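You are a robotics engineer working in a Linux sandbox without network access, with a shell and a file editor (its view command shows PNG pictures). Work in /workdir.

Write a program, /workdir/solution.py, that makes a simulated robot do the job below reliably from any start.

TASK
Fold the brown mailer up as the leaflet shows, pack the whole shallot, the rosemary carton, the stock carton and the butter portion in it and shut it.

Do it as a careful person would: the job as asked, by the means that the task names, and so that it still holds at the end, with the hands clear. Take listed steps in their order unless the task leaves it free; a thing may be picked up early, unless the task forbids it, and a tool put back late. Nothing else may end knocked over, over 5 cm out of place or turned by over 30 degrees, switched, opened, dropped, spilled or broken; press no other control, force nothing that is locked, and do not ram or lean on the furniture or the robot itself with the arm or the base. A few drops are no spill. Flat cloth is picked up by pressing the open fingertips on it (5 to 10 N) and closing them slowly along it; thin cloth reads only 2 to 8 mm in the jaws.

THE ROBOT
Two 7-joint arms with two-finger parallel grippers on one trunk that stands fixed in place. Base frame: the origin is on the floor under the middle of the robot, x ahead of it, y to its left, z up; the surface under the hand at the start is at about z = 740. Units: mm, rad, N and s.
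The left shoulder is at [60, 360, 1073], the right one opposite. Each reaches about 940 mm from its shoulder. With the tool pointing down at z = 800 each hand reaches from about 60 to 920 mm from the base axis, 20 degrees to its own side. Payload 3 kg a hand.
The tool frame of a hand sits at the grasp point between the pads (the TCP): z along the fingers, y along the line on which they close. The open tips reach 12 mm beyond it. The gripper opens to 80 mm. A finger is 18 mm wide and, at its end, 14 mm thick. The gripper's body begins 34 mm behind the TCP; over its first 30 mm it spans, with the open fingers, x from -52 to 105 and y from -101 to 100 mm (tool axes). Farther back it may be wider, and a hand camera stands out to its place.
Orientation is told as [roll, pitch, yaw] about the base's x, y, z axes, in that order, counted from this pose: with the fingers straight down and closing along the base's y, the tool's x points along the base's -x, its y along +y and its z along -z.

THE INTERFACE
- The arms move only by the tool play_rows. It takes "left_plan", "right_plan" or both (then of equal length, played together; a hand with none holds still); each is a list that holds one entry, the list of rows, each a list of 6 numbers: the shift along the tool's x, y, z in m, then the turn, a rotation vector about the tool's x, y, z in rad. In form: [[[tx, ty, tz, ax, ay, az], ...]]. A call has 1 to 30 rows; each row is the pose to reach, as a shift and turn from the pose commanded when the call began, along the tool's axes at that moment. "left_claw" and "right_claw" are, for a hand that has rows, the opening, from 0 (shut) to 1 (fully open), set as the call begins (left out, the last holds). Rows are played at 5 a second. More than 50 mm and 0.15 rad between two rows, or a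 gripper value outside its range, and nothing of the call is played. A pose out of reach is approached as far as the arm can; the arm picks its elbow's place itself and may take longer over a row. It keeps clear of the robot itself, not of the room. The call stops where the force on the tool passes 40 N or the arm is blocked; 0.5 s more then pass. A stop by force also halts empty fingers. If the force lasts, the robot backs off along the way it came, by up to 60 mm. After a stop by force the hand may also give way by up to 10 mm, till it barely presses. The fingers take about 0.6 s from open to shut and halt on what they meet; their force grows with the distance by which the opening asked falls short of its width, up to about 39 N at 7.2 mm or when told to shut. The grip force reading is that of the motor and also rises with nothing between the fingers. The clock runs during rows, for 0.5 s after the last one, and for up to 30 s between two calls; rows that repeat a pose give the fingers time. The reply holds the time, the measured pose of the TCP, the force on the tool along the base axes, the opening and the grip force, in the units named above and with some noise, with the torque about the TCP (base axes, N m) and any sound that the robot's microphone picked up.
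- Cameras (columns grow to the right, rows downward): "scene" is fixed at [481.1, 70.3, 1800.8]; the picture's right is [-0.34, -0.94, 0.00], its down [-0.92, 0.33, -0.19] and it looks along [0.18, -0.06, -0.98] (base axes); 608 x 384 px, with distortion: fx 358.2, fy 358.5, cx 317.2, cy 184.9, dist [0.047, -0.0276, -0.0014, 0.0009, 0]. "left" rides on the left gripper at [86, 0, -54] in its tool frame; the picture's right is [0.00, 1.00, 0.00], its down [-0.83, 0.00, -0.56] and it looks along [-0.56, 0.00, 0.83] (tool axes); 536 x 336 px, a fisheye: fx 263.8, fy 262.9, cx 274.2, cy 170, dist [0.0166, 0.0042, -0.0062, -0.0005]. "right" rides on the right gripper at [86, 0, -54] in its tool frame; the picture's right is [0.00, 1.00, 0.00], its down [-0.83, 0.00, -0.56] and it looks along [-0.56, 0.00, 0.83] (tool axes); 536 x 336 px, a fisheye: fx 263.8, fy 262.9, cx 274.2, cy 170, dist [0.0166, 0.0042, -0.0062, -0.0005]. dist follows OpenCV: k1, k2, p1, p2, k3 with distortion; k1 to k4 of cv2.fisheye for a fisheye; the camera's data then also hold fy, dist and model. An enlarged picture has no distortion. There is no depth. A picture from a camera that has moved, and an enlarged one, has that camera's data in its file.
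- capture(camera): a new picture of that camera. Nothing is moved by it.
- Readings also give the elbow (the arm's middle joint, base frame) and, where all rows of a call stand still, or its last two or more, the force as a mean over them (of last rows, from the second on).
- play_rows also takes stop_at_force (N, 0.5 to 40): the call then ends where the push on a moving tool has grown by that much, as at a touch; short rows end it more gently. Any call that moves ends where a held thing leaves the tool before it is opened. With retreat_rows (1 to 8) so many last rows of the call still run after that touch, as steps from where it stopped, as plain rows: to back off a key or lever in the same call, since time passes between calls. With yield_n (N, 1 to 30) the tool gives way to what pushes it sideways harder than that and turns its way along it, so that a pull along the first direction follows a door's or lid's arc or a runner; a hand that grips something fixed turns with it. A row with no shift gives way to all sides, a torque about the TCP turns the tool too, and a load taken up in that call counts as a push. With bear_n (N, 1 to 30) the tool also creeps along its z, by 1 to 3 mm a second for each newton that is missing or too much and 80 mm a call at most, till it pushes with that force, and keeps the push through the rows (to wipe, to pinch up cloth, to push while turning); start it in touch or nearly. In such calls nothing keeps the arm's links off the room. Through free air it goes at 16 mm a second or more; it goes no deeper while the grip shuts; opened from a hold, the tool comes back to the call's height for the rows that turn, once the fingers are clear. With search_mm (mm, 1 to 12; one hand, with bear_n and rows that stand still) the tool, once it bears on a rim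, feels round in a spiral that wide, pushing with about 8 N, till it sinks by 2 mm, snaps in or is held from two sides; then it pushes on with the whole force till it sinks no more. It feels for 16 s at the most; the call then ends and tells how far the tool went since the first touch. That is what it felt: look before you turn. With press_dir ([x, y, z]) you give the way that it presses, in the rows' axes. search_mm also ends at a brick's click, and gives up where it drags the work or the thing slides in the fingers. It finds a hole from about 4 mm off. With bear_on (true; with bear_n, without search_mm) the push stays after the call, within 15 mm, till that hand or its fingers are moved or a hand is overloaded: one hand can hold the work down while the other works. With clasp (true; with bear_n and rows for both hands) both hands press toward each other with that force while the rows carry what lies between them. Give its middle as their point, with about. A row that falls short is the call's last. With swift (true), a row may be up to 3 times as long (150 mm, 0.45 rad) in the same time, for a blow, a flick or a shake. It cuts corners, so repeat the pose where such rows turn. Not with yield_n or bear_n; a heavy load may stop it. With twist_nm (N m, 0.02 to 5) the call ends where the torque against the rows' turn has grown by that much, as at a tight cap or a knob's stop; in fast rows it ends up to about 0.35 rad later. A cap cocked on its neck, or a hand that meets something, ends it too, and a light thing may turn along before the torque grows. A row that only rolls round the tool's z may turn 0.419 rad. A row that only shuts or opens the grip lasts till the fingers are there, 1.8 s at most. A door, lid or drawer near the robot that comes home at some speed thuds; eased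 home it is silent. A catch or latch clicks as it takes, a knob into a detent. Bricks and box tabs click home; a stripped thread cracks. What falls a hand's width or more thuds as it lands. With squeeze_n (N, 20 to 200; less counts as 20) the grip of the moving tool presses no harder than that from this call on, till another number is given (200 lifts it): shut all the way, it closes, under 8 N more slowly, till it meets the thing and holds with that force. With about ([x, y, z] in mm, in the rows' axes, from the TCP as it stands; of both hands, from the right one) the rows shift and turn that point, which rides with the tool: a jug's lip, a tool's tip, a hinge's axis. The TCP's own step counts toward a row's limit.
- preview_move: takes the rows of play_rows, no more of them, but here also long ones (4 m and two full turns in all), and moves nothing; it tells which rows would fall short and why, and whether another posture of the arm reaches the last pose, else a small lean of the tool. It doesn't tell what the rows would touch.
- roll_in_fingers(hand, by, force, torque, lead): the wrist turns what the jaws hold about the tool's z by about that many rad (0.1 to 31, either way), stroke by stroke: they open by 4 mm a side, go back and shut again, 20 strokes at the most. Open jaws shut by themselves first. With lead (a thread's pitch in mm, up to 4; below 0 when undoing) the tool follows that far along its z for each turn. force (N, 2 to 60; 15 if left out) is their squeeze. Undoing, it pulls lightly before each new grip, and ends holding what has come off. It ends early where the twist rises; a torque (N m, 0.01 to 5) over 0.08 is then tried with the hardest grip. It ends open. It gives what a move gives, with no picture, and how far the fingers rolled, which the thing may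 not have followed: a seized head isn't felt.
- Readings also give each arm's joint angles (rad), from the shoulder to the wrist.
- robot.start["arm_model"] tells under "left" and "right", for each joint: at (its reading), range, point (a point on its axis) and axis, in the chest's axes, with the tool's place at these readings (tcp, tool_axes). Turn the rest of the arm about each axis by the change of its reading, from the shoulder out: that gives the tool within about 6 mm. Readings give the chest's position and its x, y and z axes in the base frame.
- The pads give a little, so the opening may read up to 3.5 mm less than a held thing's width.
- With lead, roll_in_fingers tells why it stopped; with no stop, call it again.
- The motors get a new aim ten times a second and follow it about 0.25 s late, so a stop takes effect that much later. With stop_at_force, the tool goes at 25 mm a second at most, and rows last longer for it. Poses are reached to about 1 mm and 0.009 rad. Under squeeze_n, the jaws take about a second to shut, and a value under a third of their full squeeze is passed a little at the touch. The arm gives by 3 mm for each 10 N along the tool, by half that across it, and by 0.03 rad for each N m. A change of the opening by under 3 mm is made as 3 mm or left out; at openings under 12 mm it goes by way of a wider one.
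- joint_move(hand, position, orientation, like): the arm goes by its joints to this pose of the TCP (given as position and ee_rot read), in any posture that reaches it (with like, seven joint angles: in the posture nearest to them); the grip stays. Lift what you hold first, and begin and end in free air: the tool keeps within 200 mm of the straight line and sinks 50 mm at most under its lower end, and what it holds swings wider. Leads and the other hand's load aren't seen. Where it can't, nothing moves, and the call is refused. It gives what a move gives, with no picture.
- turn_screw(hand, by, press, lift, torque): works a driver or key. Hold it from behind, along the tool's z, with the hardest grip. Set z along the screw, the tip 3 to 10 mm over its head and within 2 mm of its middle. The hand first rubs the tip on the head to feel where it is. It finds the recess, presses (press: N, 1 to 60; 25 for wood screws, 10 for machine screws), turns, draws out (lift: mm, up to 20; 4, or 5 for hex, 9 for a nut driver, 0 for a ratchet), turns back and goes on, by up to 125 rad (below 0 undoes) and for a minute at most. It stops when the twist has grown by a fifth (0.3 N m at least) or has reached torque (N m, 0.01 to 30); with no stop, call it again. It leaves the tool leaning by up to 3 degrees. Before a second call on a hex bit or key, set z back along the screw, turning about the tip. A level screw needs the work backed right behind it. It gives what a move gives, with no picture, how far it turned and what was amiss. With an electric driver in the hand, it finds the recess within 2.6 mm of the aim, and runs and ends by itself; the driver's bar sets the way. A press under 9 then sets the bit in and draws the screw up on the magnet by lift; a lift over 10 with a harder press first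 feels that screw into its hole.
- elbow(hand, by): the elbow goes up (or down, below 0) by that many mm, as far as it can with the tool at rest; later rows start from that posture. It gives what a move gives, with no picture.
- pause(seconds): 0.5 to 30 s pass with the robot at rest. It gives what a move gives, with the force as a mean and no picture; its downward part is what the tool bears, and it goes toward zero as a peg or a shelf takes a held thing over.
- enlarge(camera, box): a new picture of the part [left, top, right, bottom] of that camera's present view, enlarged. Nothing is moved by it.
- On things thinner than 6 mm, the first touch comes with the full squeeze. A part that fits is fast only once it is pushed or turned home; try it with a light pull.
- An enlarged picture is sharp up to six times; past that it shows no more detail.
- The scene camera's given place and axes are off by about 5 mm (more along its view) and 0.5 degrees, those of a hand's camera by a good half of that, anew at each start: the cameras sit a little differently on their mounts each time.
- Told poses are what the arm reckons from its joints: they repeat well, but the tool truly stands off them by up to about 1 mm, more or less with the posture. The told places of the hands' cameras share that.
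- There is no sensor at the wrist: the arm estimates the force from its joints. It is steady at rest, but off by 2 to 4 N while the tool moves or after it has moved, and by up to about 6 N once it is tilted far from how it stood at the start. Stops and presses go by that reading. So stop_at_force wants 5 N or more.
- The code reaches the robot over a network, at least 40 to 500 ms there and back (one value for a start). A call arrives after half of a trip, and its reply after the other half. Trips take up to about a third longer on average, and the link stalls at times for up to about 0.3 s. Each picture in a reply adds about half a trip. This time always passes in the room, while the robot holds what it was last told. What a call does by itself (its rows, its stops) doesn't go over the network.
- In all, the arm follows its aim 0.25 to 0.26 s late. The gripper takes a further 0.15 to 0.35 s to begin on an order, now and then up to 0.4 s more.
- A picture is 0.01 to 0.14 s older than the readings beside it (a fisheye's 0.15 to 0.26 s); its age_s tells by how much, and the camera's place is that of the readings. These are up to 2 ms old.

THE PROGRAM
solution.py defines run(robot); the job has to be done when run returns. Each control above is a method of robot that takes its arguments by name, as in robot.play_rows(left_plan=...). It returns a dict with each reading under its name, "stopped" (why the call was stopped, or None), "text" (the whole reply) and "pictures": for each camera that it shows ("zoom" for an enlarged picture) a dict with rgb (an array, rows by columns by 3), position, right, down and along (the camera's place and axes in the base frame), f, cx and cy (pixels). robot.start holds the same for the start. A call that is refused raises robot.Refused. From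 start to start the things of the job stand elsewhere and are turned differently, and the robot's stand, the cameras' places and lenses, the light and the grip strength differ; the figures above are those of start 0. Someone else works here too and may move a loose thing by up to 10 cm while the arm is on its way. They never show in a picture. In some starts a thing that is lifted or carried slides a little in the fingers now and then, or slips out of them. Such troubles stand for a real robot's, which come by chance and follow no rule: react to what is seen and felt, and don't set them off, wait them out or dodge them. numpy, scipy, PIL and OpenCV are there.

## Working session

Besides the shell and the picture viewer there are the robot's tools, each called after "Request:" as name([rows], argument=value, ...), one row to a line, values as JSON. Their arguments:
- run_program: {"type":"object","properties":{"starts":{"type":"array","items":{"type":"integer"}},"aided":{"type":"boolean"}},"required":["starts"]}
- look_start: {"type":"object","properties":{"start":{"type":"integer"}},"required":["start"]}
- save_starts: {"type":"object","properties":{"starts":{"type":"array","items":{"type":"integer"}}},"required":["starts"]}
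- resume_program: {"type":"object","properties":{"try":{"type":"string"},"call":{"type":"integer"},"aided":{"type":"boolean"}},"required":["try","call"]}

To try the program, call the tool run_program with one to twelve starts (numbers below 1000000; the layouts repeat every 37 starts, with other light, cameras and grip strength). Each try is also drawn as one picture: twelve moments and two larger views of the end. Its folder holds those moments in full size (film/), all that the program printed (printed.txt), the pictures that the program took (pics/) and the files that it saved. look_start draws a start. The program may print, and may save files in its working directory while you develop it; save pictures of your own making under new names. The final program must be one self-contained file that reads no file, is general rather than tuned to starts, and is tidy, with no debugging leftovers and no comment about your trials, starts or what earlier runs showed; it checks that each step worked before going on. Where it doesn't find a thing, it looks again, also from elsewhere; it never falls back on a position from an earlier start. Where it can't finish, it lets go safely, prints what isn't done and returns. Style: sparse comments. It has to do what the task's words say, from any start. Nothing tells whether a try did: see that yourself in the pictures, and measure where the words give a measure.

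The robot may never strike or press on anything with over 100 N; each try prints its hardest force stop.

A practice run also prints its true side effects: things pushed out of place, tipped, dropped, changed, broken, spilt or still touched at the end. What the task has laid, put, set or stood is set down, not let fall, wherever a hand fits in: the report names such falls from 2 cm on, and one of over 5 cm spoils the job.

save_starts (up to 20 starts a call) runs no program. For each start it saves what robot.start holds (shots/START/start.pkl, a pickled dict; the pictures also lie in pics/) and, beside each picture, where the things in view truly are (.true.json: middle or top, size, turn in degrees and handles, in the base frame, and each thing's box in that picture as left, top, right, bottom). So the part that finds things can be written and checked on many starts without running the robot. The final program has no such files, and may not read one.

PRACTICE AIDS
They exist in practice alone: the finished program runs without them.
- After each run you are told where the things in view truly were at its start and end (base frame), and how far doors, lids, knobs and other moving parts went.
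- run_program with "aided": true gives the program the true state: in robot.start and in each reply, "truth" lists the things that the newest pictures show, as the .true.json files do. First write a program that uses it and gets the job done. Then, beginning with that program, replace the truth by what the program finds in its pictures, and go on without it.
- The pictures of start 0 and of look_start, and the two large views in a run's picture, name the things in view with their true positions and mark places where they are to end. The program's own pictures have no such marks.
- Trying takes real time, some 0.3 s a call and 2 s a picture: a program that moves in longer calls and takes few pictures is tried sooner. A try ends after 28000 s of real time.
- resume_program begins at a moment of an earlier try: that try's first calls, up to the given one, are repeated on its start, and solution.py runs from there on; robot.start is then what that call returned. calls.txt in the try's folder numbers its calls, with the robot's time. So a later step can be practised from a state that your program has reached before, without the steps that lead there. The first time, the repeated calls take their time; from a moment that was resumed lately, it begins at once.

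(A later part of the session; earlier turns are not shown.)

```bash
cd /workdir && cat dev/mock.py dev/vt.py dev/aid.py dev/mk.sh dev/last.sh dev/pics.py; head -c 1500 dev/kin.py; ls runs | tail -5; ls runs/072* | head -30
```

```text
exec(open('/workdir/dev/vt.py').read())
import pickle,os,builtins
N={'butter':'butter portion','rosemary':'rosemary carton','stock':'stock carton','shallot':'whole shallot'}
BOXES=np.array([[[-24,-104,-115],[24,104,-34]],[[-52,-16,-85],[-28,16,-44]],[[76,-16,-85],[113,16,-48]],[[24,-8,-100],[80,8,-68]],[[-45,-45,-260],[45,45,-105]],[[-30,-92,-165],[30,92,-115]],[[-10,-60,-34],[10,60,12]]],float)
PTS=np.concatenate([block(B[0,0],B[1,0],B[0,1],B[1,1],B[0,2],B[1,2],22) for B in BOXES])
def hand_gap(A,B):
    if norm(A[:3,3]-B[:3,3])>480: return 300
    return min(norm(np.maximum(0,np.maximum(X[0]-P,P-X[1])),axis=1).min() for T in (inv(A)@B,inv(B)@A) for P in [moved(T,PTS)] for X in BOXES)
def box_gap(T,box,w,parts=BODY):
    P=moved(T,parts); best=(1e9,None)
    for (n,(_,_,o)),F in zip(PANELS.items(),MAILER.frames(box)):
        Q=moved(inv(F),P); d=np.hypot(np.minimum(depth_in(o,Q),0),Q[:,2]-1.6).min()-1.6
        best=min(best,(d,str(n)))
    return best
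class Fake:
    class Refused(Exception): pass
    def __init__(s,i):
        s.start=pickle.load(open(f'/workdir/shots/{i}/start.pkl','rb')); s.r={k:v for k,v in s.start.items() if k.startswith(('left_','right_'))}
        s.arm={h:Arm(s.start,h) for h in SIDE}; s.q={h:np.degrees(s.r[h+'_joint angles']) for h in SIDE}
        s.T={h:pose(s.r[h+'_position'],Rotation.from_euler('xyz',s.r[h+'_ee_rot']).as_matrix()@DOWN) for h in SIDE}; s.t=0; s.n=0; s.job=None; s.reset(); s.verbose=False; s.heard=''
    def reset(s): s.worst={}
    def note(s,k,v,tag=''):
        if v<s.worst.get(k,(1e9,))[0]:
            f=sys._getframe(); L=[]
            while f:
                if 'f_job' in f.f_code.co_filename and f.f_code.co_name not in('work','both','attempt','try_to','run','<lambda>'): L.append(f'{f.f_code.co_name}:{f.f_lineno}')
                f=f.f_back
            s.worst[k]=(round(v),str(tag)+'@'+'<'.join(L[:2]))
    def audit(s,hs):
        for h in hs:
            a=s.arm[h]; m=np.minimum(s.q[h]-a.range[:,0],a.range[:,1]-s.q[h]); s.note('slack',a.slack(s.q[h]),h[0]+'q%d'%(np.argmin(m)+1))
            j=s.job
            if j.room:
                P=moved(s.T[h],np.r_[BODY,fingers(s.r[h+'_grip_width'])]); s.note('clash',-j.room.clashes(j.planner.relief,P),h[0])
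                if s.T[h][2,3]<TABLE+330 and s.verbose: s.note('box',*box_gap(s.T[h],j.box,0))
                if s.T[h][2,3]<TABLE+330 and s.verbose and s.free: s.note('tipbox',*box_gap(s.T[h],j.box,0,fingers(s.r[h+'_grip_width'])))
                low=P[P[:,2]<TABLE+40]
                if len(low) and s.verbose: s.note('lowy',335-np.abs(low[:,1]).max(),h[0])
        if all(np.isfinite(s.q[h]).all() for h in SIDE): s.note('arm',arm_gap(*[s.arm[h].bones(s.q[h]) for h in SIDE]))
        s.note('hand',hand_gap(s.T['left'],s.T['right']))
    def reply(s):
        for h in SIDE:
            s.r[h+'_position']=s.T[h][:3,3].tolist(); s.r[h+'_ee_rot']=Rotation.from_matrix(s.T[h][:3,:3]@DOWN).as_euler('xyz').tolist(); s.r[h+'_joint angles']=np.radians(s.q[h]).tolist()
        s.n+=1; s.t+=0.8; return dict(s.r,text='heard: click, click',stopped=None)
    def play_rows(s,**k):
        hs=[h for h in SIDE if h+'_plan' in k]; T0=dict(s.T); R={h:np.array(k[h+'_plan'][0]) for h in hs}; n=len(R[hs[0]]); assert 1<=n<=30 and all(len(R[h])==n for h in hs)
        json.dumps(k); s.free='travel' in [f.f_code.co_name for f in frames()]
        for h in hs:
            if h+'_claw' in k:
                c=k[h+'_claw']; assert 0<=c<=1; s.r[h+'_grip_width']=max(c*80,s.thing)
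        for i in range(n):
            for h in hs:
                T=T0[h]@pose(R[h][i,:3]*1000,turn(*np.degrees(R[h][i,3:]))); d,a=apart(T,s.T[h]); assert d<=50 and a<=8.59,(d,a)
                s.T[h]=T; q=s.arm[h].solve(T,s.q[h])
                if not np.isfinite(q).all(): s.note('slack',-99,h[0])
                else: s.q[h]=q
            if i%2==0 or i==n-1: s.audit(hs)
        s.t+=n*0.2; return s.reply()
    thing=3
    def joint_move(s,hand,position,orientation,like):
        q0=s.q[hand]; q1=np.degrees(like); s.free=True
        for t in np.linspace(0,1,9)[1:]: s.q[hand]=q0+(q1-q0)*t; s.T[hand]=s.arm[hand].forward(s.q[hand])[0]; s.audit([hand])
        s.T[hand]=pose(position,Rotation.from_euler('xyz',orientation).as_matrix()@DOWN); s.t+=2.5+np.abs(q1-q0).max()/60; s.swings+=1; return s.reply()
    swings=0
    def pause(s,seconds): s.t+=seconds; return s.reply()
def frames():
    f=sys._getframe()
    while f: yield f; f=f.f_back
Hand.feel=lambda s,T,d,depth: 0
def room_of(i):
    p=f'/tmp/room{i}.pkl'
    T=truth(i); box=placed_at({},tframe(T)); items={n:dict(x=T[k]['centre'][0],y=T[k]['centre'][1],yaw=T[k]['yaw'],size=GOODS[n]) for n,k in N.items() if k in T}
    d=sorted(glob.glob(f'/workdir/runs/07[23]_start{i}'))
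    if d: V=load(d[-1])[1]; V=V[:3]+V[4:8]
    else: V=[View(Camera(n),loadpic(f'/workdir/shots/{i}/pics/000_{n}.png')) for n in ('scene','left','right')]
    return box,items,Room(V,box,items.values())
class Mock(Job):
    def view(s,n): s.rig.robot.t+=0.4; s.pics+=1
    pics=0
    def survey(s):
        s.sweep(430,360,320,0,25); s.sweep(540,260,270,-90,10); s.sweep(640,230,260,-165,0)
        s.box,s.items,s.room=room_of(s.i); s.planner=Planner(s.hands,s.room)
    def observe(s,*u): s.view(0); s.view(0); return 0
    def pick(s,name,offset=0):
        global find_item
        find_item=lambda n,*a: s.items[n]; s.rig.robot.thing=s.items[name]['size'][1]; s.off=offset
        try: return Job.pick(s,name,offset)
        finally: s.rig.robot.thing=3
    def in_hand(s,h): return s.off
    def park(s,n,needed): a=s.items[n]; Job.park(s,n,needed); b=s.items[n]; print('   park',n,[round(a[k]) for k in ('x','y','yaw')],[round(b[k]) for k in ('x','y','yaw')])
    def shove(s,p,d): print('   shove',d,list(p.values())); Job.shove(s,p,d)
    def lift_edge(s,h,u,f): print('   front',h.name,u,f); Job.lift_edge(s,h,u,f)
    def drag(s,h,sd,pl): print('   drag',h.name,sd,round(yaw_of(pl[0])),np.round(pl[-1][:2,3])); Job.drag(s,h,sd,pl)
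def mock(i,upto=99,verbose=False):
    F=Fake(i); F.verbose=verbose; j=Mock(F); j.i=i; F.job=j; print('start',i)
    for k,(name,step) in enumerate(j.steps()):
        if k>upto: break
        F.reset(); t0=time.time()
        try: step()
        except Failed as e: print('   FAILED',name,e); break
        lim=dict(slack=10,clash=0,arm=0,hand=40,box=8,tipbox=25,lowy=0)
        bad={k:v for k,v in F.worst.items() if v[0]<lim[k]}
        if bad or verbose: print('  ',name,f't={F.t:.0f} n={F.n} sw={F.swings} pics={j.pics}',bad)
    return j
if __name__=='__main__':
    for i in eval(sys.argv[1]): mock(i,int(sys.argv[2]),len(sys.argv)>3)
import sys,time; sys.path.insert(0,'/workdir/dev')
from util import loadpic, truth, glob, json
from montage import montage
for f in sorted(glob.glob('/workdir/src/[a-f]_*.py')): exec(compile(open(f).read(),f,'exec'))
np.set_printoptions(precision=2,suppress=True,linewidth=200)
def tframe(t):
    m=t['brown mailer']; c=np.array(m['centre'],float); a=m['yaw']
    loc={'left outer wall':(-108.2,0),'right outer wall':(108.2,0),'front wall':(0,-69),'back wall':(0,69)}
    for k,l in (('left inner wall',(-178,0)),('right inner wall',(178,0)),('lid',(0,132.2)),('tuck flap',(0,266.6))):
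        if 'brown mailer '+k in t and abs(t['brown mailer '+k]['pivot'][2]-741.6)<1.5: loc[k]=l
    A=[(0,0)];B=[c[:2]]
    for k,l in loc.items():
        if 'brown mailer '+k in t: A.append(l); B.append(t['brown mailer '+k]['pivot'][:2])
    A=np.array(A,float);B=np.array(B,float)
    if len(A)>2:
        a0=A-A.mean(0); b0=B-B.mean(0); a=np.degrees(np.arctan2((a0[:,0]*b0[:,1]-a0[:,1]*b0[:,0]).sum(),(a0*b0).sum()))
        c[:2]=B.mean(0)-turn(z=a)[:2,:2]@A.mean(0)
    return on_table(c[0],c[1],a)
def err(st,M): d=inv(M)@frame_of(st); return np.array([d[0,3],d[1,3],yaw_of(d)])
def load(d,cams=None):
    cams=cams or {n:Camera(n) for n in ('scene','left','right')}; V=[]
    for p in sorted(glob.glob(d+'/pics/*.png')):
        n=p.split('_')[-1][:-4]; c=loadpic(p)
        if '/000' in p: continue
        v=View(cams['scene' if n=='zoom' else n],c); v.path=p; V.append(v)
    return cams,V
def draw(v,shape,st,kind='card',reach=3,sc=2):
    im=cv2.resize(v.picture['rgb'],None,fx=sc,fy=sc,interpolation=cv2.INTER_CUBIC); im=np.clip(im*min(2.0,230/np.percentile(im,98)),0,255).astype(np.uint8)
    uv=v.project(shape.rim(st))
    for sp in shape.spans: cv2.polylines(im,[np.round(np.clip((uv[1,sp]+.5)*sc-.5,-5000,5000)*8).astype(np.int32)],True,(255,255,0),1,cv2.LINE_AA,3)
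    for p in find_edges(shape,st,v,kind,reach)[3]: cv2.circle(im,tuple(np.round(((p+.5)*sc-.5)*8).astype(int).tolist()),12,(255,0,0),-1,cv2.LINE_AA,3)
    return im
SHORT={'front wall':'F','back wall':'B','lid':'lid','tuck flap':'tuck','left front ear':'LFe','right front ear':'RFe','left back ear':'LBe','right back ear':'RBe','left outer wall':'LO','right outer wall':'RO','left wall top':'LT','right wall top':'RT','left inner wall':'LI','right inner wall':'RI','left lid wing':'LW','right lid wing':'RW'}
def angles(b):
    t=b.truth(); m=t.get('brown mailer',{})
    return ' '.join(f"{v}={t['brown mailer '+k]['now']:.0f}" for k,v in SHORT.items() if 'brown mailer '+k in t and abs(t['brown mailer '+k]['now'])>0.5)+f" | {m.get('centre')} {m.get('yaw')} {m.get('tilt')}"
def true_frame(b):
    t=b.truth(); m=t['brown mailer']; c=np.array(m['centre'],float); a=m['yaw']
    loc={'left outer wall':(-108.2,0),'right outer wall':(108.2,0),'front wall':(0,-69),'back wall':(0,69)}
    for k,l in (('left inner wall',(-178,0)),('right inner wall',(178,0)),('lid',(0,132.2)),('tuck flap',(0,266.6))):
        if 'brown mailer '+k in t and abs(t['brown mailer '+k]['pivot'][2]-741.6)<1.5: loc[k]=l
    A=[(0,0)];B=[c[:2]]
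    for k,l in loc.items():
        if 'brown mailer '+k in t: A.append(l); B.append(t['brown mailer '+k]['pivot'][:2])
    A=np.array(A,float);B=np.array(B,float)
    if len(A)>2:
        a0=A-A.mean(0); b0=B-B.mean(0); a=np.degrees(np.arctan2((a0[:,0]*b0[:,1]-a0[:,1]*b0[:,0]).sum(),(a0*b0).sum()))
        c[:2]=B.mean(0)-Rz(a)[:2,:2]@A.mean(0)
    return pose([c[0],c[1],740],Rz(a))
def st(b,h,tag='',M=None):
    p=np.array(b.r[h+'_position']); F=b.force(h)
    if M is not None: p=(inv(M)@np.r_[p,1])[:3]; F=M[:3,:3].T@F
    snd=notes(b.r).replace("the force on the tool changed by as much as was asked; the commanded pose now lies on the row's line, as far along as the tool got",'touch')
    print(b.n,tag,h[0],np.round(p,1).tolist(),'F',np.round(F,1).tolist(),'w',b.r[h+'_grip_width'],angles(b),snd)
def tip(M,u,v,z,cam=0,lu=0,lv=0,at=(0,0,12)):
    R=M[:3,:3]@rotv(np.radians([-lv,lu,0]))@Rz(180+cam)@R0
    return pose((M@[u,v,z,1])[:3]-R@np.array(at,float),R)
import builtins
_LOG=open('log.txt','w',buffering=1)
def print(*a): builtins.print(*a,file=_LOG)
def c_(a): return np.cos(np.radians(a))
def s_(a): return np.sin(np.radians(a))
def press(b,h,T,n=20):
    up=pose([0,0,10])@T; b.go(**{h:up})
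    b.go(**{h:pose([0,0,-5])@T},v=2,stop_at_force=6)
    return b.play({h:[b.cmd[h]]*3},bear_n=n,bear_on=True,press_dir=[float(x) for x in b.cmd[h][:3,:3].T@[0,0,-1]])
def _box(x0,x1,y0,y1,z0,z1): return np.array([[x0,y0,z0],[x1,y1,z1]],float)
HANDBOX=[_box(-24,24,-104,104,-115,-34),_box(-52,-28,-16,16,-85,-44),_box(76,113,-16,16,-85,-48),_box(24,80,-8,8,-100,-68),_box(-45,45,-45,45,-260,-105),_box(-30,30,-92,92,-165,-115),_box(-10,10,-60,60,-34,12)]
_PTS=np.concatenate([np.stack(np.meshgrid(*[np.linspace(B[0,i],B[1,i],max(2,int((B[1,i]-B[0,i])/14))) for i in range(3)]),-1).reshape(-1,3) for B in HANDBOX])
def hand_gap(A,B):
    d=1e9
    for T in (inv(A)@B,inv(B)@A):
        P=_PTS@T[:3,:3].T+T[:3,3]
        for X in HANDBOX: d=min(d,np.linalg.norm(np.maximum(0,np.maximum(X[0]-P,P-X[1])),axis=1).min())
    return d
_play=Bot.play
def _checked(s,plans,claws={},**kw):
    n=len(next(iter(plans.values())))
    g=min(hand_gap(*[plans[h][i] if h in plans else s.cmd[h] for h in ('left','right')]) for i in list(range(0,n,3))+[n-1])
    if g<15: print('GAP',round(g))
    r=_play(s,plans,claws,**kw)
    if r['stopped'] and 'held thing left' in r['text']:
        import re; k=int(re.search(r'stopped in row (\d+)',r['text']).group(1)); print('LEFT TOOL',k,n,repr(r['stopped']))
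        s.cmd={h:s.at(h) if h in plans else s.cmd[h] for h in s.cmd}
        return _checked(s,{h:P[min(k,n-1):] for h,P in plans.items()},{},**kw)
    if 'would meet' in r['text'] or (r['stopped'] and 'stop_at_force' not in kw): print('ABORT',s.n,notes(r)[:200]); raise Quit
    return r
Bot.play=_checked
class Quit(Exception): pass
def run(robot):
    b=Bot(robot)
    try: main(b)
    except Quit: b.pic('scene'); b.pic('left'); b.pic('right')
def lean_on(b,h,T,n=20):
    b.go(**{h:pose([0,0,8])@T},v=20,hold=1); f0=b.force(h)[2]
    b.go(**{h:pose([0,0,-n*0.22])@T},v=4,hold=2)
    f=b.force(h)[2]-f0
    if abs(f-n)>4: b.go(**{h:pose([0,0,(f-n)*0.25])@b.cmd[h]},hold=2)
def st2(b,tag,M):
    o=[]
    for h in ('left','right'):
        p=(inv(M)@np.r_[b.r[h+'_position'],1])[:3]; F=M[:3,:3].T@b.force(h)
        o.append(h[0]+'(%.1f %.1f %.1f) F(%.0f %.0f %.0f)'%(*p,*F))
    d=inv(M)@true_frame(b)
    print(b.n,tag,*o,angles(b).split('|')[0],'d(%.1f %.1f %.1f)'%(d[0,3],d[1,3],np.degrees(np.arctan2(d[1,0],d[0,0]))),'z',b.truth()['brown mailer']['centre'][2],notes(b.r)[:90])
import json
_TR=open('trace.jsonl','w',buffering=1)
def _take(s,r):
    s.n+=1; s.r.update(r)
    _TR.write(json.dumps(dict({k:v for k,v in s.r.items() if k.startswith(('left_','right_','time'))},n=s.n,ang=angles(s),note=notes(s.r)))+'\n'); return r
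Bot.take=_take
#!/bin/bash
cd /workdir; cat dev/lib.py "$@" > solution.py; python3 -m py_compile solution.py
#!/bin/bash
d=$(ls -d /workdir/runs/* | tail -1); echo $d; cat $d/log.txt | cut -c1-${1:-170}
import sys; sys.path.insert(0,'/workdir/dev')
from util import *; from montage import *
import os
d=sorted(glob.glob('/workdir/runs/*'))[-1]
a=sys.argv[1:]
if a and a[0].startswith('r'): d=glob.glob('/workdir/runs/'+a.pop(0)[1:]+'*')[0]
L=[p for p in sorted(glob.glob(d+'/pics/*.png')) if not os.path.basename(p).startswith('000')]
cols=int(a[0]) if a else 3; sc=float(a[1]) if len(a)>1 else 1.0
if len(a)>2: L=eval('L'+a[2]) if ':' in a[2] else [L[i] for i in eval(a[2])]
ims=[]
for p in L:
    c=loadpic(p); im=c['rgb']
    if c['down'][2]>0.1: im=im[::-1,::-1]
    ims.append(np.clip(im*min(2.0,230/np.percentile(im,98)),0,255).astype(np.uint8))
montage(ims,cols,'/workdir/view/a.png',sc,[os.path.basename(p) for p in L]); print(len(L))
class Arm:
    def __init__(s,start,h):
        m=start['arm_model'][h]; s.q0=np.array(m['at']); s.lim=np.array(m['range']); s.p=np.array(m['point'],float); s.a=np.array(m['axis'],float); s.sg=1 if h=='left' else -1
        s.C=pose(start['chest position'],np.array(start['chest axes']).T); s.T0=pose(m['tcp'],np.array(m['tool_axes']).T)
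        u,_,v=np.linalg.svd(s.T0[:3,:3]); s.T0[:3,:3]=u@v; s.a/=np.linalg.norm(s.a,axis=1)[:,None]
    def fk(s,q):
        X=s.C; P=[]; A=[]
        for p,a,d in zip(s.p,s.a,q-s.q0):
            P.append(X[:3,:3]@p+X[:3,3]); A.append(X[:3,:3]@a); R=rotv(a*d); X=X@pose(p-R@p,R)
        return X@s.T0,np.array(P),np.array(A)
    def swivel(s,q): return -s.sg*np.degrees(np.arcsin(s.fk(np.array(q))[2][3,2]))
    def ik(s,T,q,out=None,n=50):
        q=np.array(q,float)
        for i in range(n):
            X,P,A=s.fk(q); e=np.r_[(T[:3,3]-X[:3,3])/300,logv(T[:3,:3]@X[:3,:3].T)]; J=np.r_[np.cross(A,X[:3,3]-P).T/300,A.T]
            if out is not None: e=np.r_[e,-s.sg*np.sin(np.radians(out))-A[3,2]]; J=np.r_[J,[np.r_[np.cross(A[:3],A[3])[:,2],0,0,0,0]]]
            if np.abs(e).max()<1e-3: break
            d=J.T@np.linalg.solve(J@J.T+1e-4*np.eye(len(e)),e); q=np.clip(q+d/max(1,np.abs(d).max()/0.3),s.lim[:,0],s.lim[:,1])
        return q,np.abs(e).max()
    def posture(s,h,T,out=0):
        q=np.radians([0,15,0,110,0,55,-45]); X=s.fk(q)[0]; lim=s.lim.copy(); s.lim[6]=-9,9
        for t in (.3,.6,1): q,e=s.ik(X,q,out*t)
        a=split(h,X); x=split(h,072_start15
072_start20
072_start31
072_start32
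072_start33
runs/072_start10:
calls.txt
film
film.png
log.txt
pics
printed.txt
solution.py
trace.jsonl
truth.json

runs/072_start12:
calls.txt
film
film.png
log.txt
pics
printed.txt
solution.py
trace.jsonl
truth.json

runs/072_start13:
calls.txt
film
film.png
log.txt
pics
printed.txt
solution.py
```

```bash
cd /workdir && cat dev/lib.py dev/s1.py dev/s2.py dev/s3.py
```

```text
import numpy as np, cv2
from scipy.spatial.transform import Rotation as Rot
R0 = np.diag([-1.0, 1.0, -1.0])
def rotv(v): return Rot.from_rotvec(np.asarray(v,float)).as_matrix()
def logv(R): return Rot.from_matrix(R).as_rotvec()
def Rx(a): return rotv([np.radians(a),0,0])
def Ry(a): return rotv([0,np.radians(a),0])
def Rz(a): return rotv([0,0,np.radians(a)])
def pose(p,R=np.eye(3)):
    T=np.eye(4); T[:3,:3]=R; T[:3,3]=p; return T
inv=np.linalg.inv
def blend(A,B,t):
    return pose(A[:3,3]+(B[:3,3]-A[:3,3])*t, A[:3,:3]@rotv(logv(A[:3,:3].T@B[:3,:3])*t))
NEUTRAL={'left':-np.pi/2,'right':np.pi/2}
def split(h,T):
    Q=T[:3,:3]@R0; z=Q[:,2]; ax=np.array([-z[1],z[0],0.0]); n=np.linalg.norm(ax)
    sw=ax/n*np.arctan2(n,z[2]) if n>1e-9 else ax*0
    W=rotv(-sw)@Q; yaw=np.arctan2(W[1,0],W[0,0])
    return np.r_[T[:3,3],sw[:2],(yaw-NEUTRAL[h]+np.pi)%(2*np.pi)-np.pi+NEUTRAL[h]]
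def join(x): return pose(x[:3],rotv([x[3],x[4],0])@rotv([0,0,x[5]])@R0)
def gap(A,B): return np.linalg.norm(A[:3,3]-B[:3,3]), np.linalg.norm(logv(A[:3,:3].T@B[:3,:3]))
def notes(r): return ' / '.join(l for l in r['text'].split('\n') if not l.startswith(('left_','right_','time','chest')) and 'joints allow' not in l)
class Bot:
    def __init__(s,robot):
        s.robot=robot; s.r=dict(robot.start); s.cmd={h:s.at(h) for h in ('left','right')}; s.n=0
    def at(s,h): return pose(s.r[h+'_position'],Rot.from_euler('xyz',s.r[h+'_ee_rot']).as_matrix()@R0)
    def force(s,h): return np.array(s.r[h+'_wrist_force'])
    def take(s,r):
        s.n+=1; s.r.update(r); return r
    def play(s,plans,claws={},**kw):
        a=dict(kw)
        for h,P in plans.items():
            I=inv(s.cmd[h]); a[h+'_plan']=[[[float(v) for v in np.r_[(I@T)[:3,3]/1000,logv((I@T)[:3,:3])]] for T in P]]
            if h in claws: a[h+'_claw']=float(claws[h])
        r=s.take(s.robot.play_rows(**a))
        for h,P in plans.items():
            d,an=gap(P[-1],s.at(h))
            if (d>12 or an>0.08) and not r['stopped'] and not kw: print('SHORT',h,round(d),round(an,2),notes(r)); d=99
            s.cmd[h]=s.at(h) if r['stopped'] or d>12 or 'bear_n' in kw or 'yield_n' in kw else P[-1]
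        if r['stopped'] and 'passed its limit' in r['text']: s.cmd={h:s.at(h) for h in s.cmd}
        return r
    def go(s,left=None,right=None,v=45,w=0.14,claws={},hold=0,**kw):
        W={h:(P if isinstance(P,list) else [P]) for h,P in (('left',left),('right',right)) if P is not None}
        K=max(len(P) for P in W.values()); rows={h:[] for h in W}; last={h:s.cmd[h] for h in W}
        for k in range(K):
            tg={h:W[h][min(k,len(W[h])-1)] for h in W}
            a={h:split(h,last[h]) for h in W}; d={h:split(h,tg[h])-a[h] for h in W}
            n=max(1,int(np.ceil(max(max(np.linalg.norm(x[:3])/v,(np.linalg.norm(x[3:5])+abs(x[5]))/w) for x in d.values())-1e-6)))
            if max(gap(last[h],tg[h])[1] for h in W)<1.7:
                n=max(1,int(np.ceil(max(max(gap(last[h],tg[h])[0]/v,gap(last[h],tg[h])[1]/w) for h in W)-1e-6)))
                for h in W: rows[h]+=[blend(last[h],tg[h],(i+1)/n) for i in range(n)]
            else:
                for h in W: rows[h]+=[join(a[h]+d[h]*(i+1)/n) for i in range(n)]
            last=tg
        for h in W: rows[h]+=[rows[h][-1]]*hold
        N=len(rows[h])
        for i in range(0,N,30):
            r=s.play({h:rows[h][i:i+30] for h in W},claws if i==0 else {},**kw)
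            if r['stopped']: break
        return r
    def claw(s,h,c,n=4,**kw): return s.play({h:[s.cmd[h]]*n},{h:c},**kw)
    def pic(s,c): s.n+=1; return s.robot.capture(camera=c)['pictures'][c]
    def zoom(s,c,box): s.n+=1; return s.robot.enlarge(camera=c,box=[int(v) for v in box])['pictures']['zoom']
    def truth(s): return {t['name']:t for t in s.r.get('truth',[])}
    def show(s,h,tag=''):
        print(s.n,tag,h,s.r[h+'_position'],'F',s.r[h+'_wrist_force'],'T',s.r[h+'_torque'],'w',s.r[h+'_grip_width'],s.r['stopped'] or '')
def down(p,yaw=0,pitch=0,roll=0): return pose(p,Rz(yaw)@Ry(pitch)@Rx(roll)@R0)
def ang(b,k): return b.truth().get('brown mailer '+k,{}).get('now',np.nan)
def wait(b,s): b.take(b.robot.pause(seconds=s))
def front_wall(b,P,H):
    M=true_frame(b); U=-30
    b.go(**{P:tip(M,U,-160,120,0),H:tip(M,U,15,120,90,0,25)},claws={P:0,H:1})
    b.go(**{H:tip(M,U,15,12,90,0,25,(9,0,12))})
    b.go(**{H:tip(M,U,15,3.2-10,90,0,25,(9,0,12))},v=4,hold=2)
    T=lambda v,z,l=0: tip(M,U,v,z,0,0,-l,at=(0,-13.5,12))
    M=true_frame(b)
    b.go(**{P:[T(-140,15),T(-136,3),T(-135,0)]},v=8,hold=1)
    b.go(**{P:T(-129,0)},v=2,hold=1)
    b.go(**{P:[T(-69-(60-min(a,6)*0.3)*c_(a),63*s_(a)) for a in range(2,41,2)]},hold=1); st2(b,'lift',M)
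    b.go(**{P:[T(-150,45),T(-142,20),T(-140,4)]},v=10,hold=1)
    def path(a):
        l=np.clip((a-15)*0.75,0,30); e=12; push=2
        d=np.array([-c_(a),s_(a)]); n=np.array([-s_(a),-c_(a)]); C=np.array([-69,1.6])+63*d+1.6*n
        p=C-e*(np.array([-s_(l),c_(l)]) if 90-a>l else d)+[push,0]
        return T(p[0],p[1],l)
    M=true_frame(b)
    b.go(**{P:[path(a) for a in range(15,96,4)]},hold=1); st2(b,'up',M); wait(b,10)
    b.go(**{P:[path(a) for a in (85,75,65)]+[T(-145,55,30),T(-145,110,20)]},v=15); st2(b,'away',M)
    b.go(**{H:[tip(M,U,15,20,90,0,25,(9,0,12)),tip(M,U,200,150,90)]})
def chain(B,d,f,s,off=1.6):
    p=np.array([69,1.6])+63.2*np.array([c_(B),s_(B)])+134.4*np.array([c_(B+d),s_(B+d)]); a=B+d+f
    return p+s*np.array([c_(a),s_(a)])+off*np.array([s_(a),-c_(a)])
def lid_lift(b,F,B):
    M=true_frame(b)
    T=lambda v,z: tip(M,0,v,z,0,at=(0,13.5,12))
    b.go(**{F:tip(M,0,-20,110,-90),B:T(335,60)},claws={F:1,B:0})
    b.go(**{F:tip(M,0,-20,10,-90),B:T(330,10)})
    b.go(**{F:tip(M,0,-20,3.2-8,-90),B:T(327,0)},v=4,hold=2); st2(b,'hold',M)
    M=true_frame(b)
    b.go(**{B:T(321,0)},v=2,hold=1); st2(b,'edge',M)
    R=lambda a: 251.5-min(a,2)*0.5-(a/30)**2*8
    b.go(**{B:[T(69+R(a)*c_(a),R(a)*s_(a)) for a in np.r_[0.5:3:0.5,3:34:1.5]]},hold=1); st2(b,'lift',M)
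    wait(b,8)
    b.go(**{B:[T(69+R(a)*c_(a),R(a)*s_(a)) for a in (27,22,17)]+[T(345,75)]},v=15,hold=1); st2(b,'free',M)
def lid_raise(b,F,B):
    M=true_frame(b)
    T=lambda v,z,l: tip(M,0,v,z,90,0,l,at=(-9,0,12))
    b.go(**{B:[T(345,75,25),T(340,20,25)]},claws={B:1})
    b.go(**{B:T(322,18,27)},v=8); st2(b,'under',M)
    for a,d,l in ((3,19,42),(10,25,50),(20,31,50),(35,35,50),(55,40,50)):
        b.go(**{B:T(*chain(a,d,3,32),l)},v=6,w=0.06,hold=1); st2(b,f'{a},{d}',M)
    wait(b,8)
    b.go(**{B:[T(*chain(a,d,3,32),50) for a,d in ((45,33),(35,26),(25,20))]+[T(300,150,45)]},v=15,hold=1); st2(b,'free',M)
def wall_pt(a,s=52): return np.array([69,1.6])+s*np.array([c_(a),s_(a)])+1.6*np.array([s_(a),-c_(a)])
def plough(b,F,B):
    M=true_frame(b)
    T=lambda v,z,l: tip(M,0,v,z,90,0,l,at=(-9,0,12))
    b.go(**{B:[T(260,42,38),T(190,42,38)]},v=25)
    for v in (160,135,115):
        b.go(**{B:T(v,42,38)},v=6,hold=1); st2(b,f'v{v}',M)
    for a in (55,75,95):
        b.go(**{B:[T(*wall_pt(x),38) for x in (a-10,a-5,a) if x>=50]},v=4,hold=1); st2(b,f'a{a}',M)
    wait(b,8)
    b.go(**{B:[T(*wall_pt(x),38) for x in (85,75,65,58)]},v=8,hold=1); st2(b,'free',M)
def squeeze(b,F,B):
    M=true_frame(b)
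    TB=lambda a: tip(M,0,*wall_pt(a),90,0,38,at=(-9,0,12))
    TF=lambda a: tip(M,0,*(wall_pt(a)*[-1,1]),-90,0,-38,at=(-9,0,12))
    b.go(**{F:[tip(M,0,-20,90,-90),tip(M,0,-130,90,-90,0,-30),tip(M,0,-135,45,-90,0,-38,at=(-9,0,12))]},v=25)
    b.go(**{F:TF(58)},v=6,hold=1); st2(b,'front',M)
    for a in (78,98,118,128,138):
        al=np.linspace(a-(20 if a<120 else 10),a,6)[1:]
        b.go(**{F:[TF(x) for x in al],B:[TB(x) for x in al]},hold=1); st2(b,f'a{a}',M)
    b.pic('scene'); wait(b,12)
    al=np.arange(133,64,-5)
    b.go(**{F:[TF(x) for x in al],B:[TB(x) for x in al]},hold=1)
    b.go(**{F:tip(M,0,-170,100,-90,0,-30),B:tip(M,0,200,100,90,0,30)}); st2(b,'free',M)
def lerp(keys,n):
    keys=np.array(keys,float)
    return [k0+(k1-k0)*t for k0,k1 in zip(keys,keys[1:]) for t in np.linspace(0,1,n+1)[1:]]
SG={'left':1,'right':-1}
def home(h): return down([450,380*SG[h],1000],0)
def far(h): return down([330,600*SG[h],1050],0)
def high(T,z=1060): return up(T,max(0,z-T[2,3]))
def near_yaw(h,a,per=180):
    c=-45*SG[h]; return (a-c+per/2)%per-per/2+c
def move_item(b,h,name,xy,yaw,z=0):
    t=b.truth()[name]; c=t['centre']; a=near_yaw(h,t['yaw']); a2=near_yaw(h,yaw)
    b.go(**{h:[down([c[0],c[1],880],a),down([c[0],c[1],755],a)]},claws={h:0.9},hold=1); b.claw(h,0,6,squeeze_n=25)
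    b.go(**{h:[down([c[0],c[1],820],a),down([*xy,820],a2),down([*xy,756+z],a2)]},hold=1); b.claw(h,0.9,4,squeeze_n=200)
    b.go(**{h:down([*xy,900],a2)})
def mframe(x,y,a): return pose([x,y,740],Rz(a))
def drag(b,h,A,B,G,pv=90):
    a0=np.degrees(np.arctan2(A[1,0],A[0,0])); d=inv(A)@B; da=np.degrees(np.arctan2(d[1,0],d[0,0]))
    p0,p1=(A@[0,pv,0,1])[:3],(B@[0,pv,0,1])[:3]
    n=int(max(2,abs(da)/4,np.linalg.norm(p1-p0)/15))
    b.go(**{h:[up(pose(p0+(p1-p0)*t,Rz(a0+da*t))@pose([0,-pv,0])@G,3) for t in np.linspace(0,1,n+1)]+[B@G]},hold=1)
def grab_front(b,h,o,s,MB):
    M=true_frame(b); G=gripF(s*26,s)
    T=M@fF(55)@G
    b.go(**{h:[up(back(T,60),60),back(T,40)],o:home(o)},claws={h:0.4,o:1})
    b.go(**{h:T},v=15,hold=1); b.claw(h,0,5); st3(b,'pinch',M)
    drag(b,h,M,MB,fF(55)@G)
def back_fold(b,h,o,s,M):
    G=gripF(s*26,s)
    H=lambda v,z: tip(M,0,v,z,90,0,27,(9,0,12))
    b.go(**{o:[H(308,120),H(308,12)]})
    b.go(**{o:H(308,3.2-7)},v=2,hold=1); st3(b,'hold',M); print('CALL',b.n)
    P=lambda B,F,c=0: M@fold(0,69,0,-1,B)@pose([0,-c,0])@fF(F)@G
    def run(keys,n=5,**kw):
        for k0,k1 in zip(keys,keys[1:]):
            b.go(**{h:[P(*k) for k in lerp([k0,k1],n)]},v=12,w=0.08,hold=1); st3(b,str(k1),M,[h])
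    run([(0,55,0),(10,60,-2),(20,65,-4),(45,55,-4),(70,28,-4),(87,12,-7)])
    b.go(**{o:[H(310,20),H(370,120),down([330,600*SG[o],1050],0)]}); st3(b,'free',M); print('CALL',b.n)
    run([(87,12,-7),(110,15,-7),(125,15,-7),(138,15,-7)])
    b.pic('scene'); wait(b,12)
    run([(138,15,-7),(110,15,-6),(85,20,-3),(60,30,0),(30,45,0),(0,70,0)])
    run([(0,70,0),(0,100,0),(0,115,0),(0,127,0)])
    wait(b,12)
    run([(0,127,0),(0,75,0)]); b.claw(h,0.4,4); st3(b,'open',M,[h])
    b.go(**{h:[back(b.cmd[h],60),home(h)]}); st3(b,'away',M,[h]); print('CALL',b.n)
def turn(b,h,s,MC):
    M=true_frame(b); G=gripF(s*26,s); T=M@fF(75)@G
    o='left' if h=='right' else 'right'; b.go(**{o:far(o)})
    b.go(**{h:[high(back(T,60)),back(T,40)]},claws={h:0.4}); b.go(**{h:T},v=15,hold=1); b.claw(h,0,5); st3(b,'pinch',M,[h])
    b.go(**{h:M@fF(88)@G})
    drag(b,h,M,MC,fF(88)@G,0); st3(b,'turned',MC,[h]); print('CALL',b.n)
def touch(M,R,p,n,half=(9,13.5)):
    Rm=M[:3,:3].T@R
    d=max(abs(Rm[:,0]@n)*half[0]+abs(Rm[:,1]@n)*half[1],0)
    return pose((M@np.r_[p+n*d,1])[:3]-R[:,2]*12,R)
def contact(M,R,X,p,poly,w=0):
    n=-X[:3,2]; T=pose((M@X@np.r_[p,1])[:3]-R[:,2]*12,R)
    H=hand_parts(w); Q=np.r_[H['tip'],H['fing']]; I=inv(M@X)@T; Q=Q@I[:3,:3].T+I[:3,3]
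    Z=Q.copy(); Z[:,2]=1.6; ins=_pdist(Z,poly)<-1.0
    return pose(M[:3,:3]@n*(Q[ins,2].max() if ins.any() else 0))@T
def HF(M,h,a=90): return M@fF(a)@gripF(-SG[h]*45,-SG[h],21,-25*SG[h])
def let_go(b,h,M,a0):
    b.go(**{h:[HF(M,h),HF(M,h,a0)]},v=4); b.claw(h,0.3,3); b.go(**{h:[back(HF(M,h,a0),100),side(M,h)]})
def hold_front(b,h,M,a0=75):
    s=-SG[h]
    if b.r[h+'_grip_width']<10 and b.cmd[h][2,3]<830:
        b.go(**{h:M@fF(a0)@gripF(s*26,s)}); b.claw(h,0.3,3)
    else: b.go(**{h:[back(HF(M,h,a0),130),back(HF(M,h,a0),40)]},claws={h:0.3})
    b.go(**{h:HF(M,h,a0)},v=15,hold=1); b.claw(h,0,4)
    b.go(**{h:HF(M,h)}); b.go(**{h:up(HF(M,h),-7)},v=2,hold=1); st3(b,'hold',M,[h])
def side(M,h): return tip(M,-SG[h]*330,-60,190,270-SG[h]*45)
def ear_pose(M,s,back_,A,e,extra=0):
    I=np.interp
    if back_:
        R=tip(M,0,0,0,270+s*I(e,[0,50],[45,28]),s*I(e,[30,110],[40,27]),I(e,[0,50],[-10,-20]))[:3,:3]
        X=fB(A)@fE(s,e)
        return pose(M[:3,:3]@X[:3,2]*-extra)@contact(M,R,X,[s*(105+I(e,[0,60],[57,47])),69+I(e,[0,60],[38,34]),0],[(s*u,v) for u,v in _EAR])
    X=fF(A)@fE(s,e); R=tip(M,0,0,0,0 if s>0 else 180,s*25)[:3,:3]
    return touch(M,R,(X@[s*(105+I(e,[0,40],[50,45])),-96,-extra,1])[:3],-X[:3,2])
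def ear(b,w,s,M,back_,A,top=135):
    T=lambda e,x=0: ear_pose(M,s,back_,A,e,x)
    out=lambda X,d,z=0: pose(M[:3,:3]@[s*d,0,z])@X
    S=T(0,8 if back_ else 12)
    b.go(**{w:[out(S,80,60),out(S,35,8),S]},v=25,claws={w:0})
    for e0,e1 in ((0,45),(45,90),(90,top)):
        b.go(**{w:[T(e) for e in np.linspace(e0,e1,7)[1:]]},v=8,hold=1); st3(b,f'e{e1}',M,[w])
    wait(b,10)
    b.go(**{w:[T(e) for e in np.arange(top-10,59,-10)]+[out(T(60),60,50)]},v=15); st3(b,'off',M)
def finger(M,s,u,z,w,v=-5,corner=13.5,lean=0):
    R=tip(M,0,0,0,270,s*lean)[:3,:3]; y=np.sign(-s*(M[:3,0]@R[:,1]))
    return pose((M@[s*u,v,z,1])[:3]-R@[0,y*(w/2+corner),12],R)
def chain_pt(O,T,I,r):
    p=fO(1,O)@fI(1,T,I)@[178+r,0,0,1]; return p[0],p[2]
def chain_lift(b,w,h,s,M,locked,W=48):
    G=lambda u,z,l=8: finger(M,s,u,z,W,lean=l)
    H=lambda a=90: HF(M,h,a)
    L=[up(H(),z) for z in (2,23,15,7,0)] if locked else [up(H(75),3),up(H(72),42),up(H(74),28),up(H(77),14),H(80)]
    b.go(**{h:[H()]+L[:2]},v=10,hold=1)
    b.go(**{w:[G(262,90),G(250,14)]},claws={w:W/80}); b.pic(w)
    b.go(**{w:G(236,14)},v=3,hold=1); st3(b,'edge',M)
    b.go(**{w:[G(235,17),G(231,22),G(225,30)],h:L[2:]},v=4,hold=1); st3(b,'down',M)
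    b.go(**{h:[H(),up(H(),-7)]},v=3,hold=1); st3(b,'press',M)
    for K in (((25,116,8),(35,112,5),(50,108,0)),((70,108,0),(90,108,0)),((105,107,0),(116,105,0))):
        b.go(**{w:[G(108+R*c_(a),R*s_(a),l) for a,R,l in K]},v=6,hold=1); st3(b,f'a{K[-1][0]}',M,[w])
def chain_roll(b,w,s,M,W=48):
    def path(a,O=90):
        T=a*0.6
        if a<=90: return finger(M,s,*chain_pt(O,T,a-T,51),W)
        return finger(M,s,*chain_pt(O,T,a-T,37.5),W,corner=0)
    b.pic(w); f0=b.force(w)[2]
    b.go(**{w:[path(a) for a in range(63,85,3)]},hold=1); st3(b,'r84',M,[w])
    for a in range(90,136,5):
        b.go(**{w:path(a)},v=1.5,hold=1)
        for i in range(15):
            if b.force(w)[2]-f0<13: break
            wait(b,2)
        st3(b,f'r{a} {i}',M,[w])
def click(b,w,s,M):
    T=lambda z,u=105: tip(M,s*u,-5,z,270)
    for u,z,W in ((102,33,36),(103,30,26),(104,27,18)):
        b.go(**{w:T(z,u)},v=2,claws={w:W/80},hold=2); st3(b,f'W{W}',M,[w])
    for W in (6.5,5.5,7.5):
        b.go(**{w:T(25)},v=2,claws={w:18/80},hold=2)
        heard='click' in b.claw(w,W/80,5)['text']; st3(b,f'W{W}',M,[w])
        heard|='click' in b.go(**{w:T(13)},v=1.5,hold=2)['text']; st3(b,'z13',M,[w])
        for i in range(4):
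            wait(b,3); st3(b,'  w',M,[w]); heard|='click' in b.r['text']
            if heard: break
        if heard: break
    b.go(**{w:T(10)},v=1.5,hold=2); wait(b,6); st3(b,'set',M,[w])
    b.go(**{w:T(23)},v=4); b.claw(w,0.35,3); b.go(**{w:[T(110),side(M,w)]}); st3(b,'done',M,[w])
def walls1(b):
    M=true_frame(b)
    hold_front(b,'right',M); M=true_frame(b)
    b.go(left=[down([480,330,1000],-90)])
    ear(b,'left',-1,M,False,90); ear(b,'left',-1,M,True,65); b.go(left=side(M,'left')); print('CALL',b.n)
def walls2(b):
    M=true_frame(b); b.go(left=side(M,'left'))
    let_go(b,'right',M,76); M=true_frame(b); hold_front(b,'left',M); b.pic('right')
    ear(b,'right',1,M,False,90); ear(b,'right',1,M,True,68); print('CALL',b.n)
    chain_lift(b,'right','left',1,M,False); print('CALL',b.n); chain_roll(b,'right',1,M); click(b,'right',1,M); print('CALL',b.n)
    let_go(b,'left',M,90); M=true_frame(b); hold_front(b,'right',M,90)
    chain_lift(b,'left','right',-1,M,True); print('CALL',b.n); chain_roll(b,'left',-1,M); click(b,'left',-1,M); print('CALL',b.n)
```

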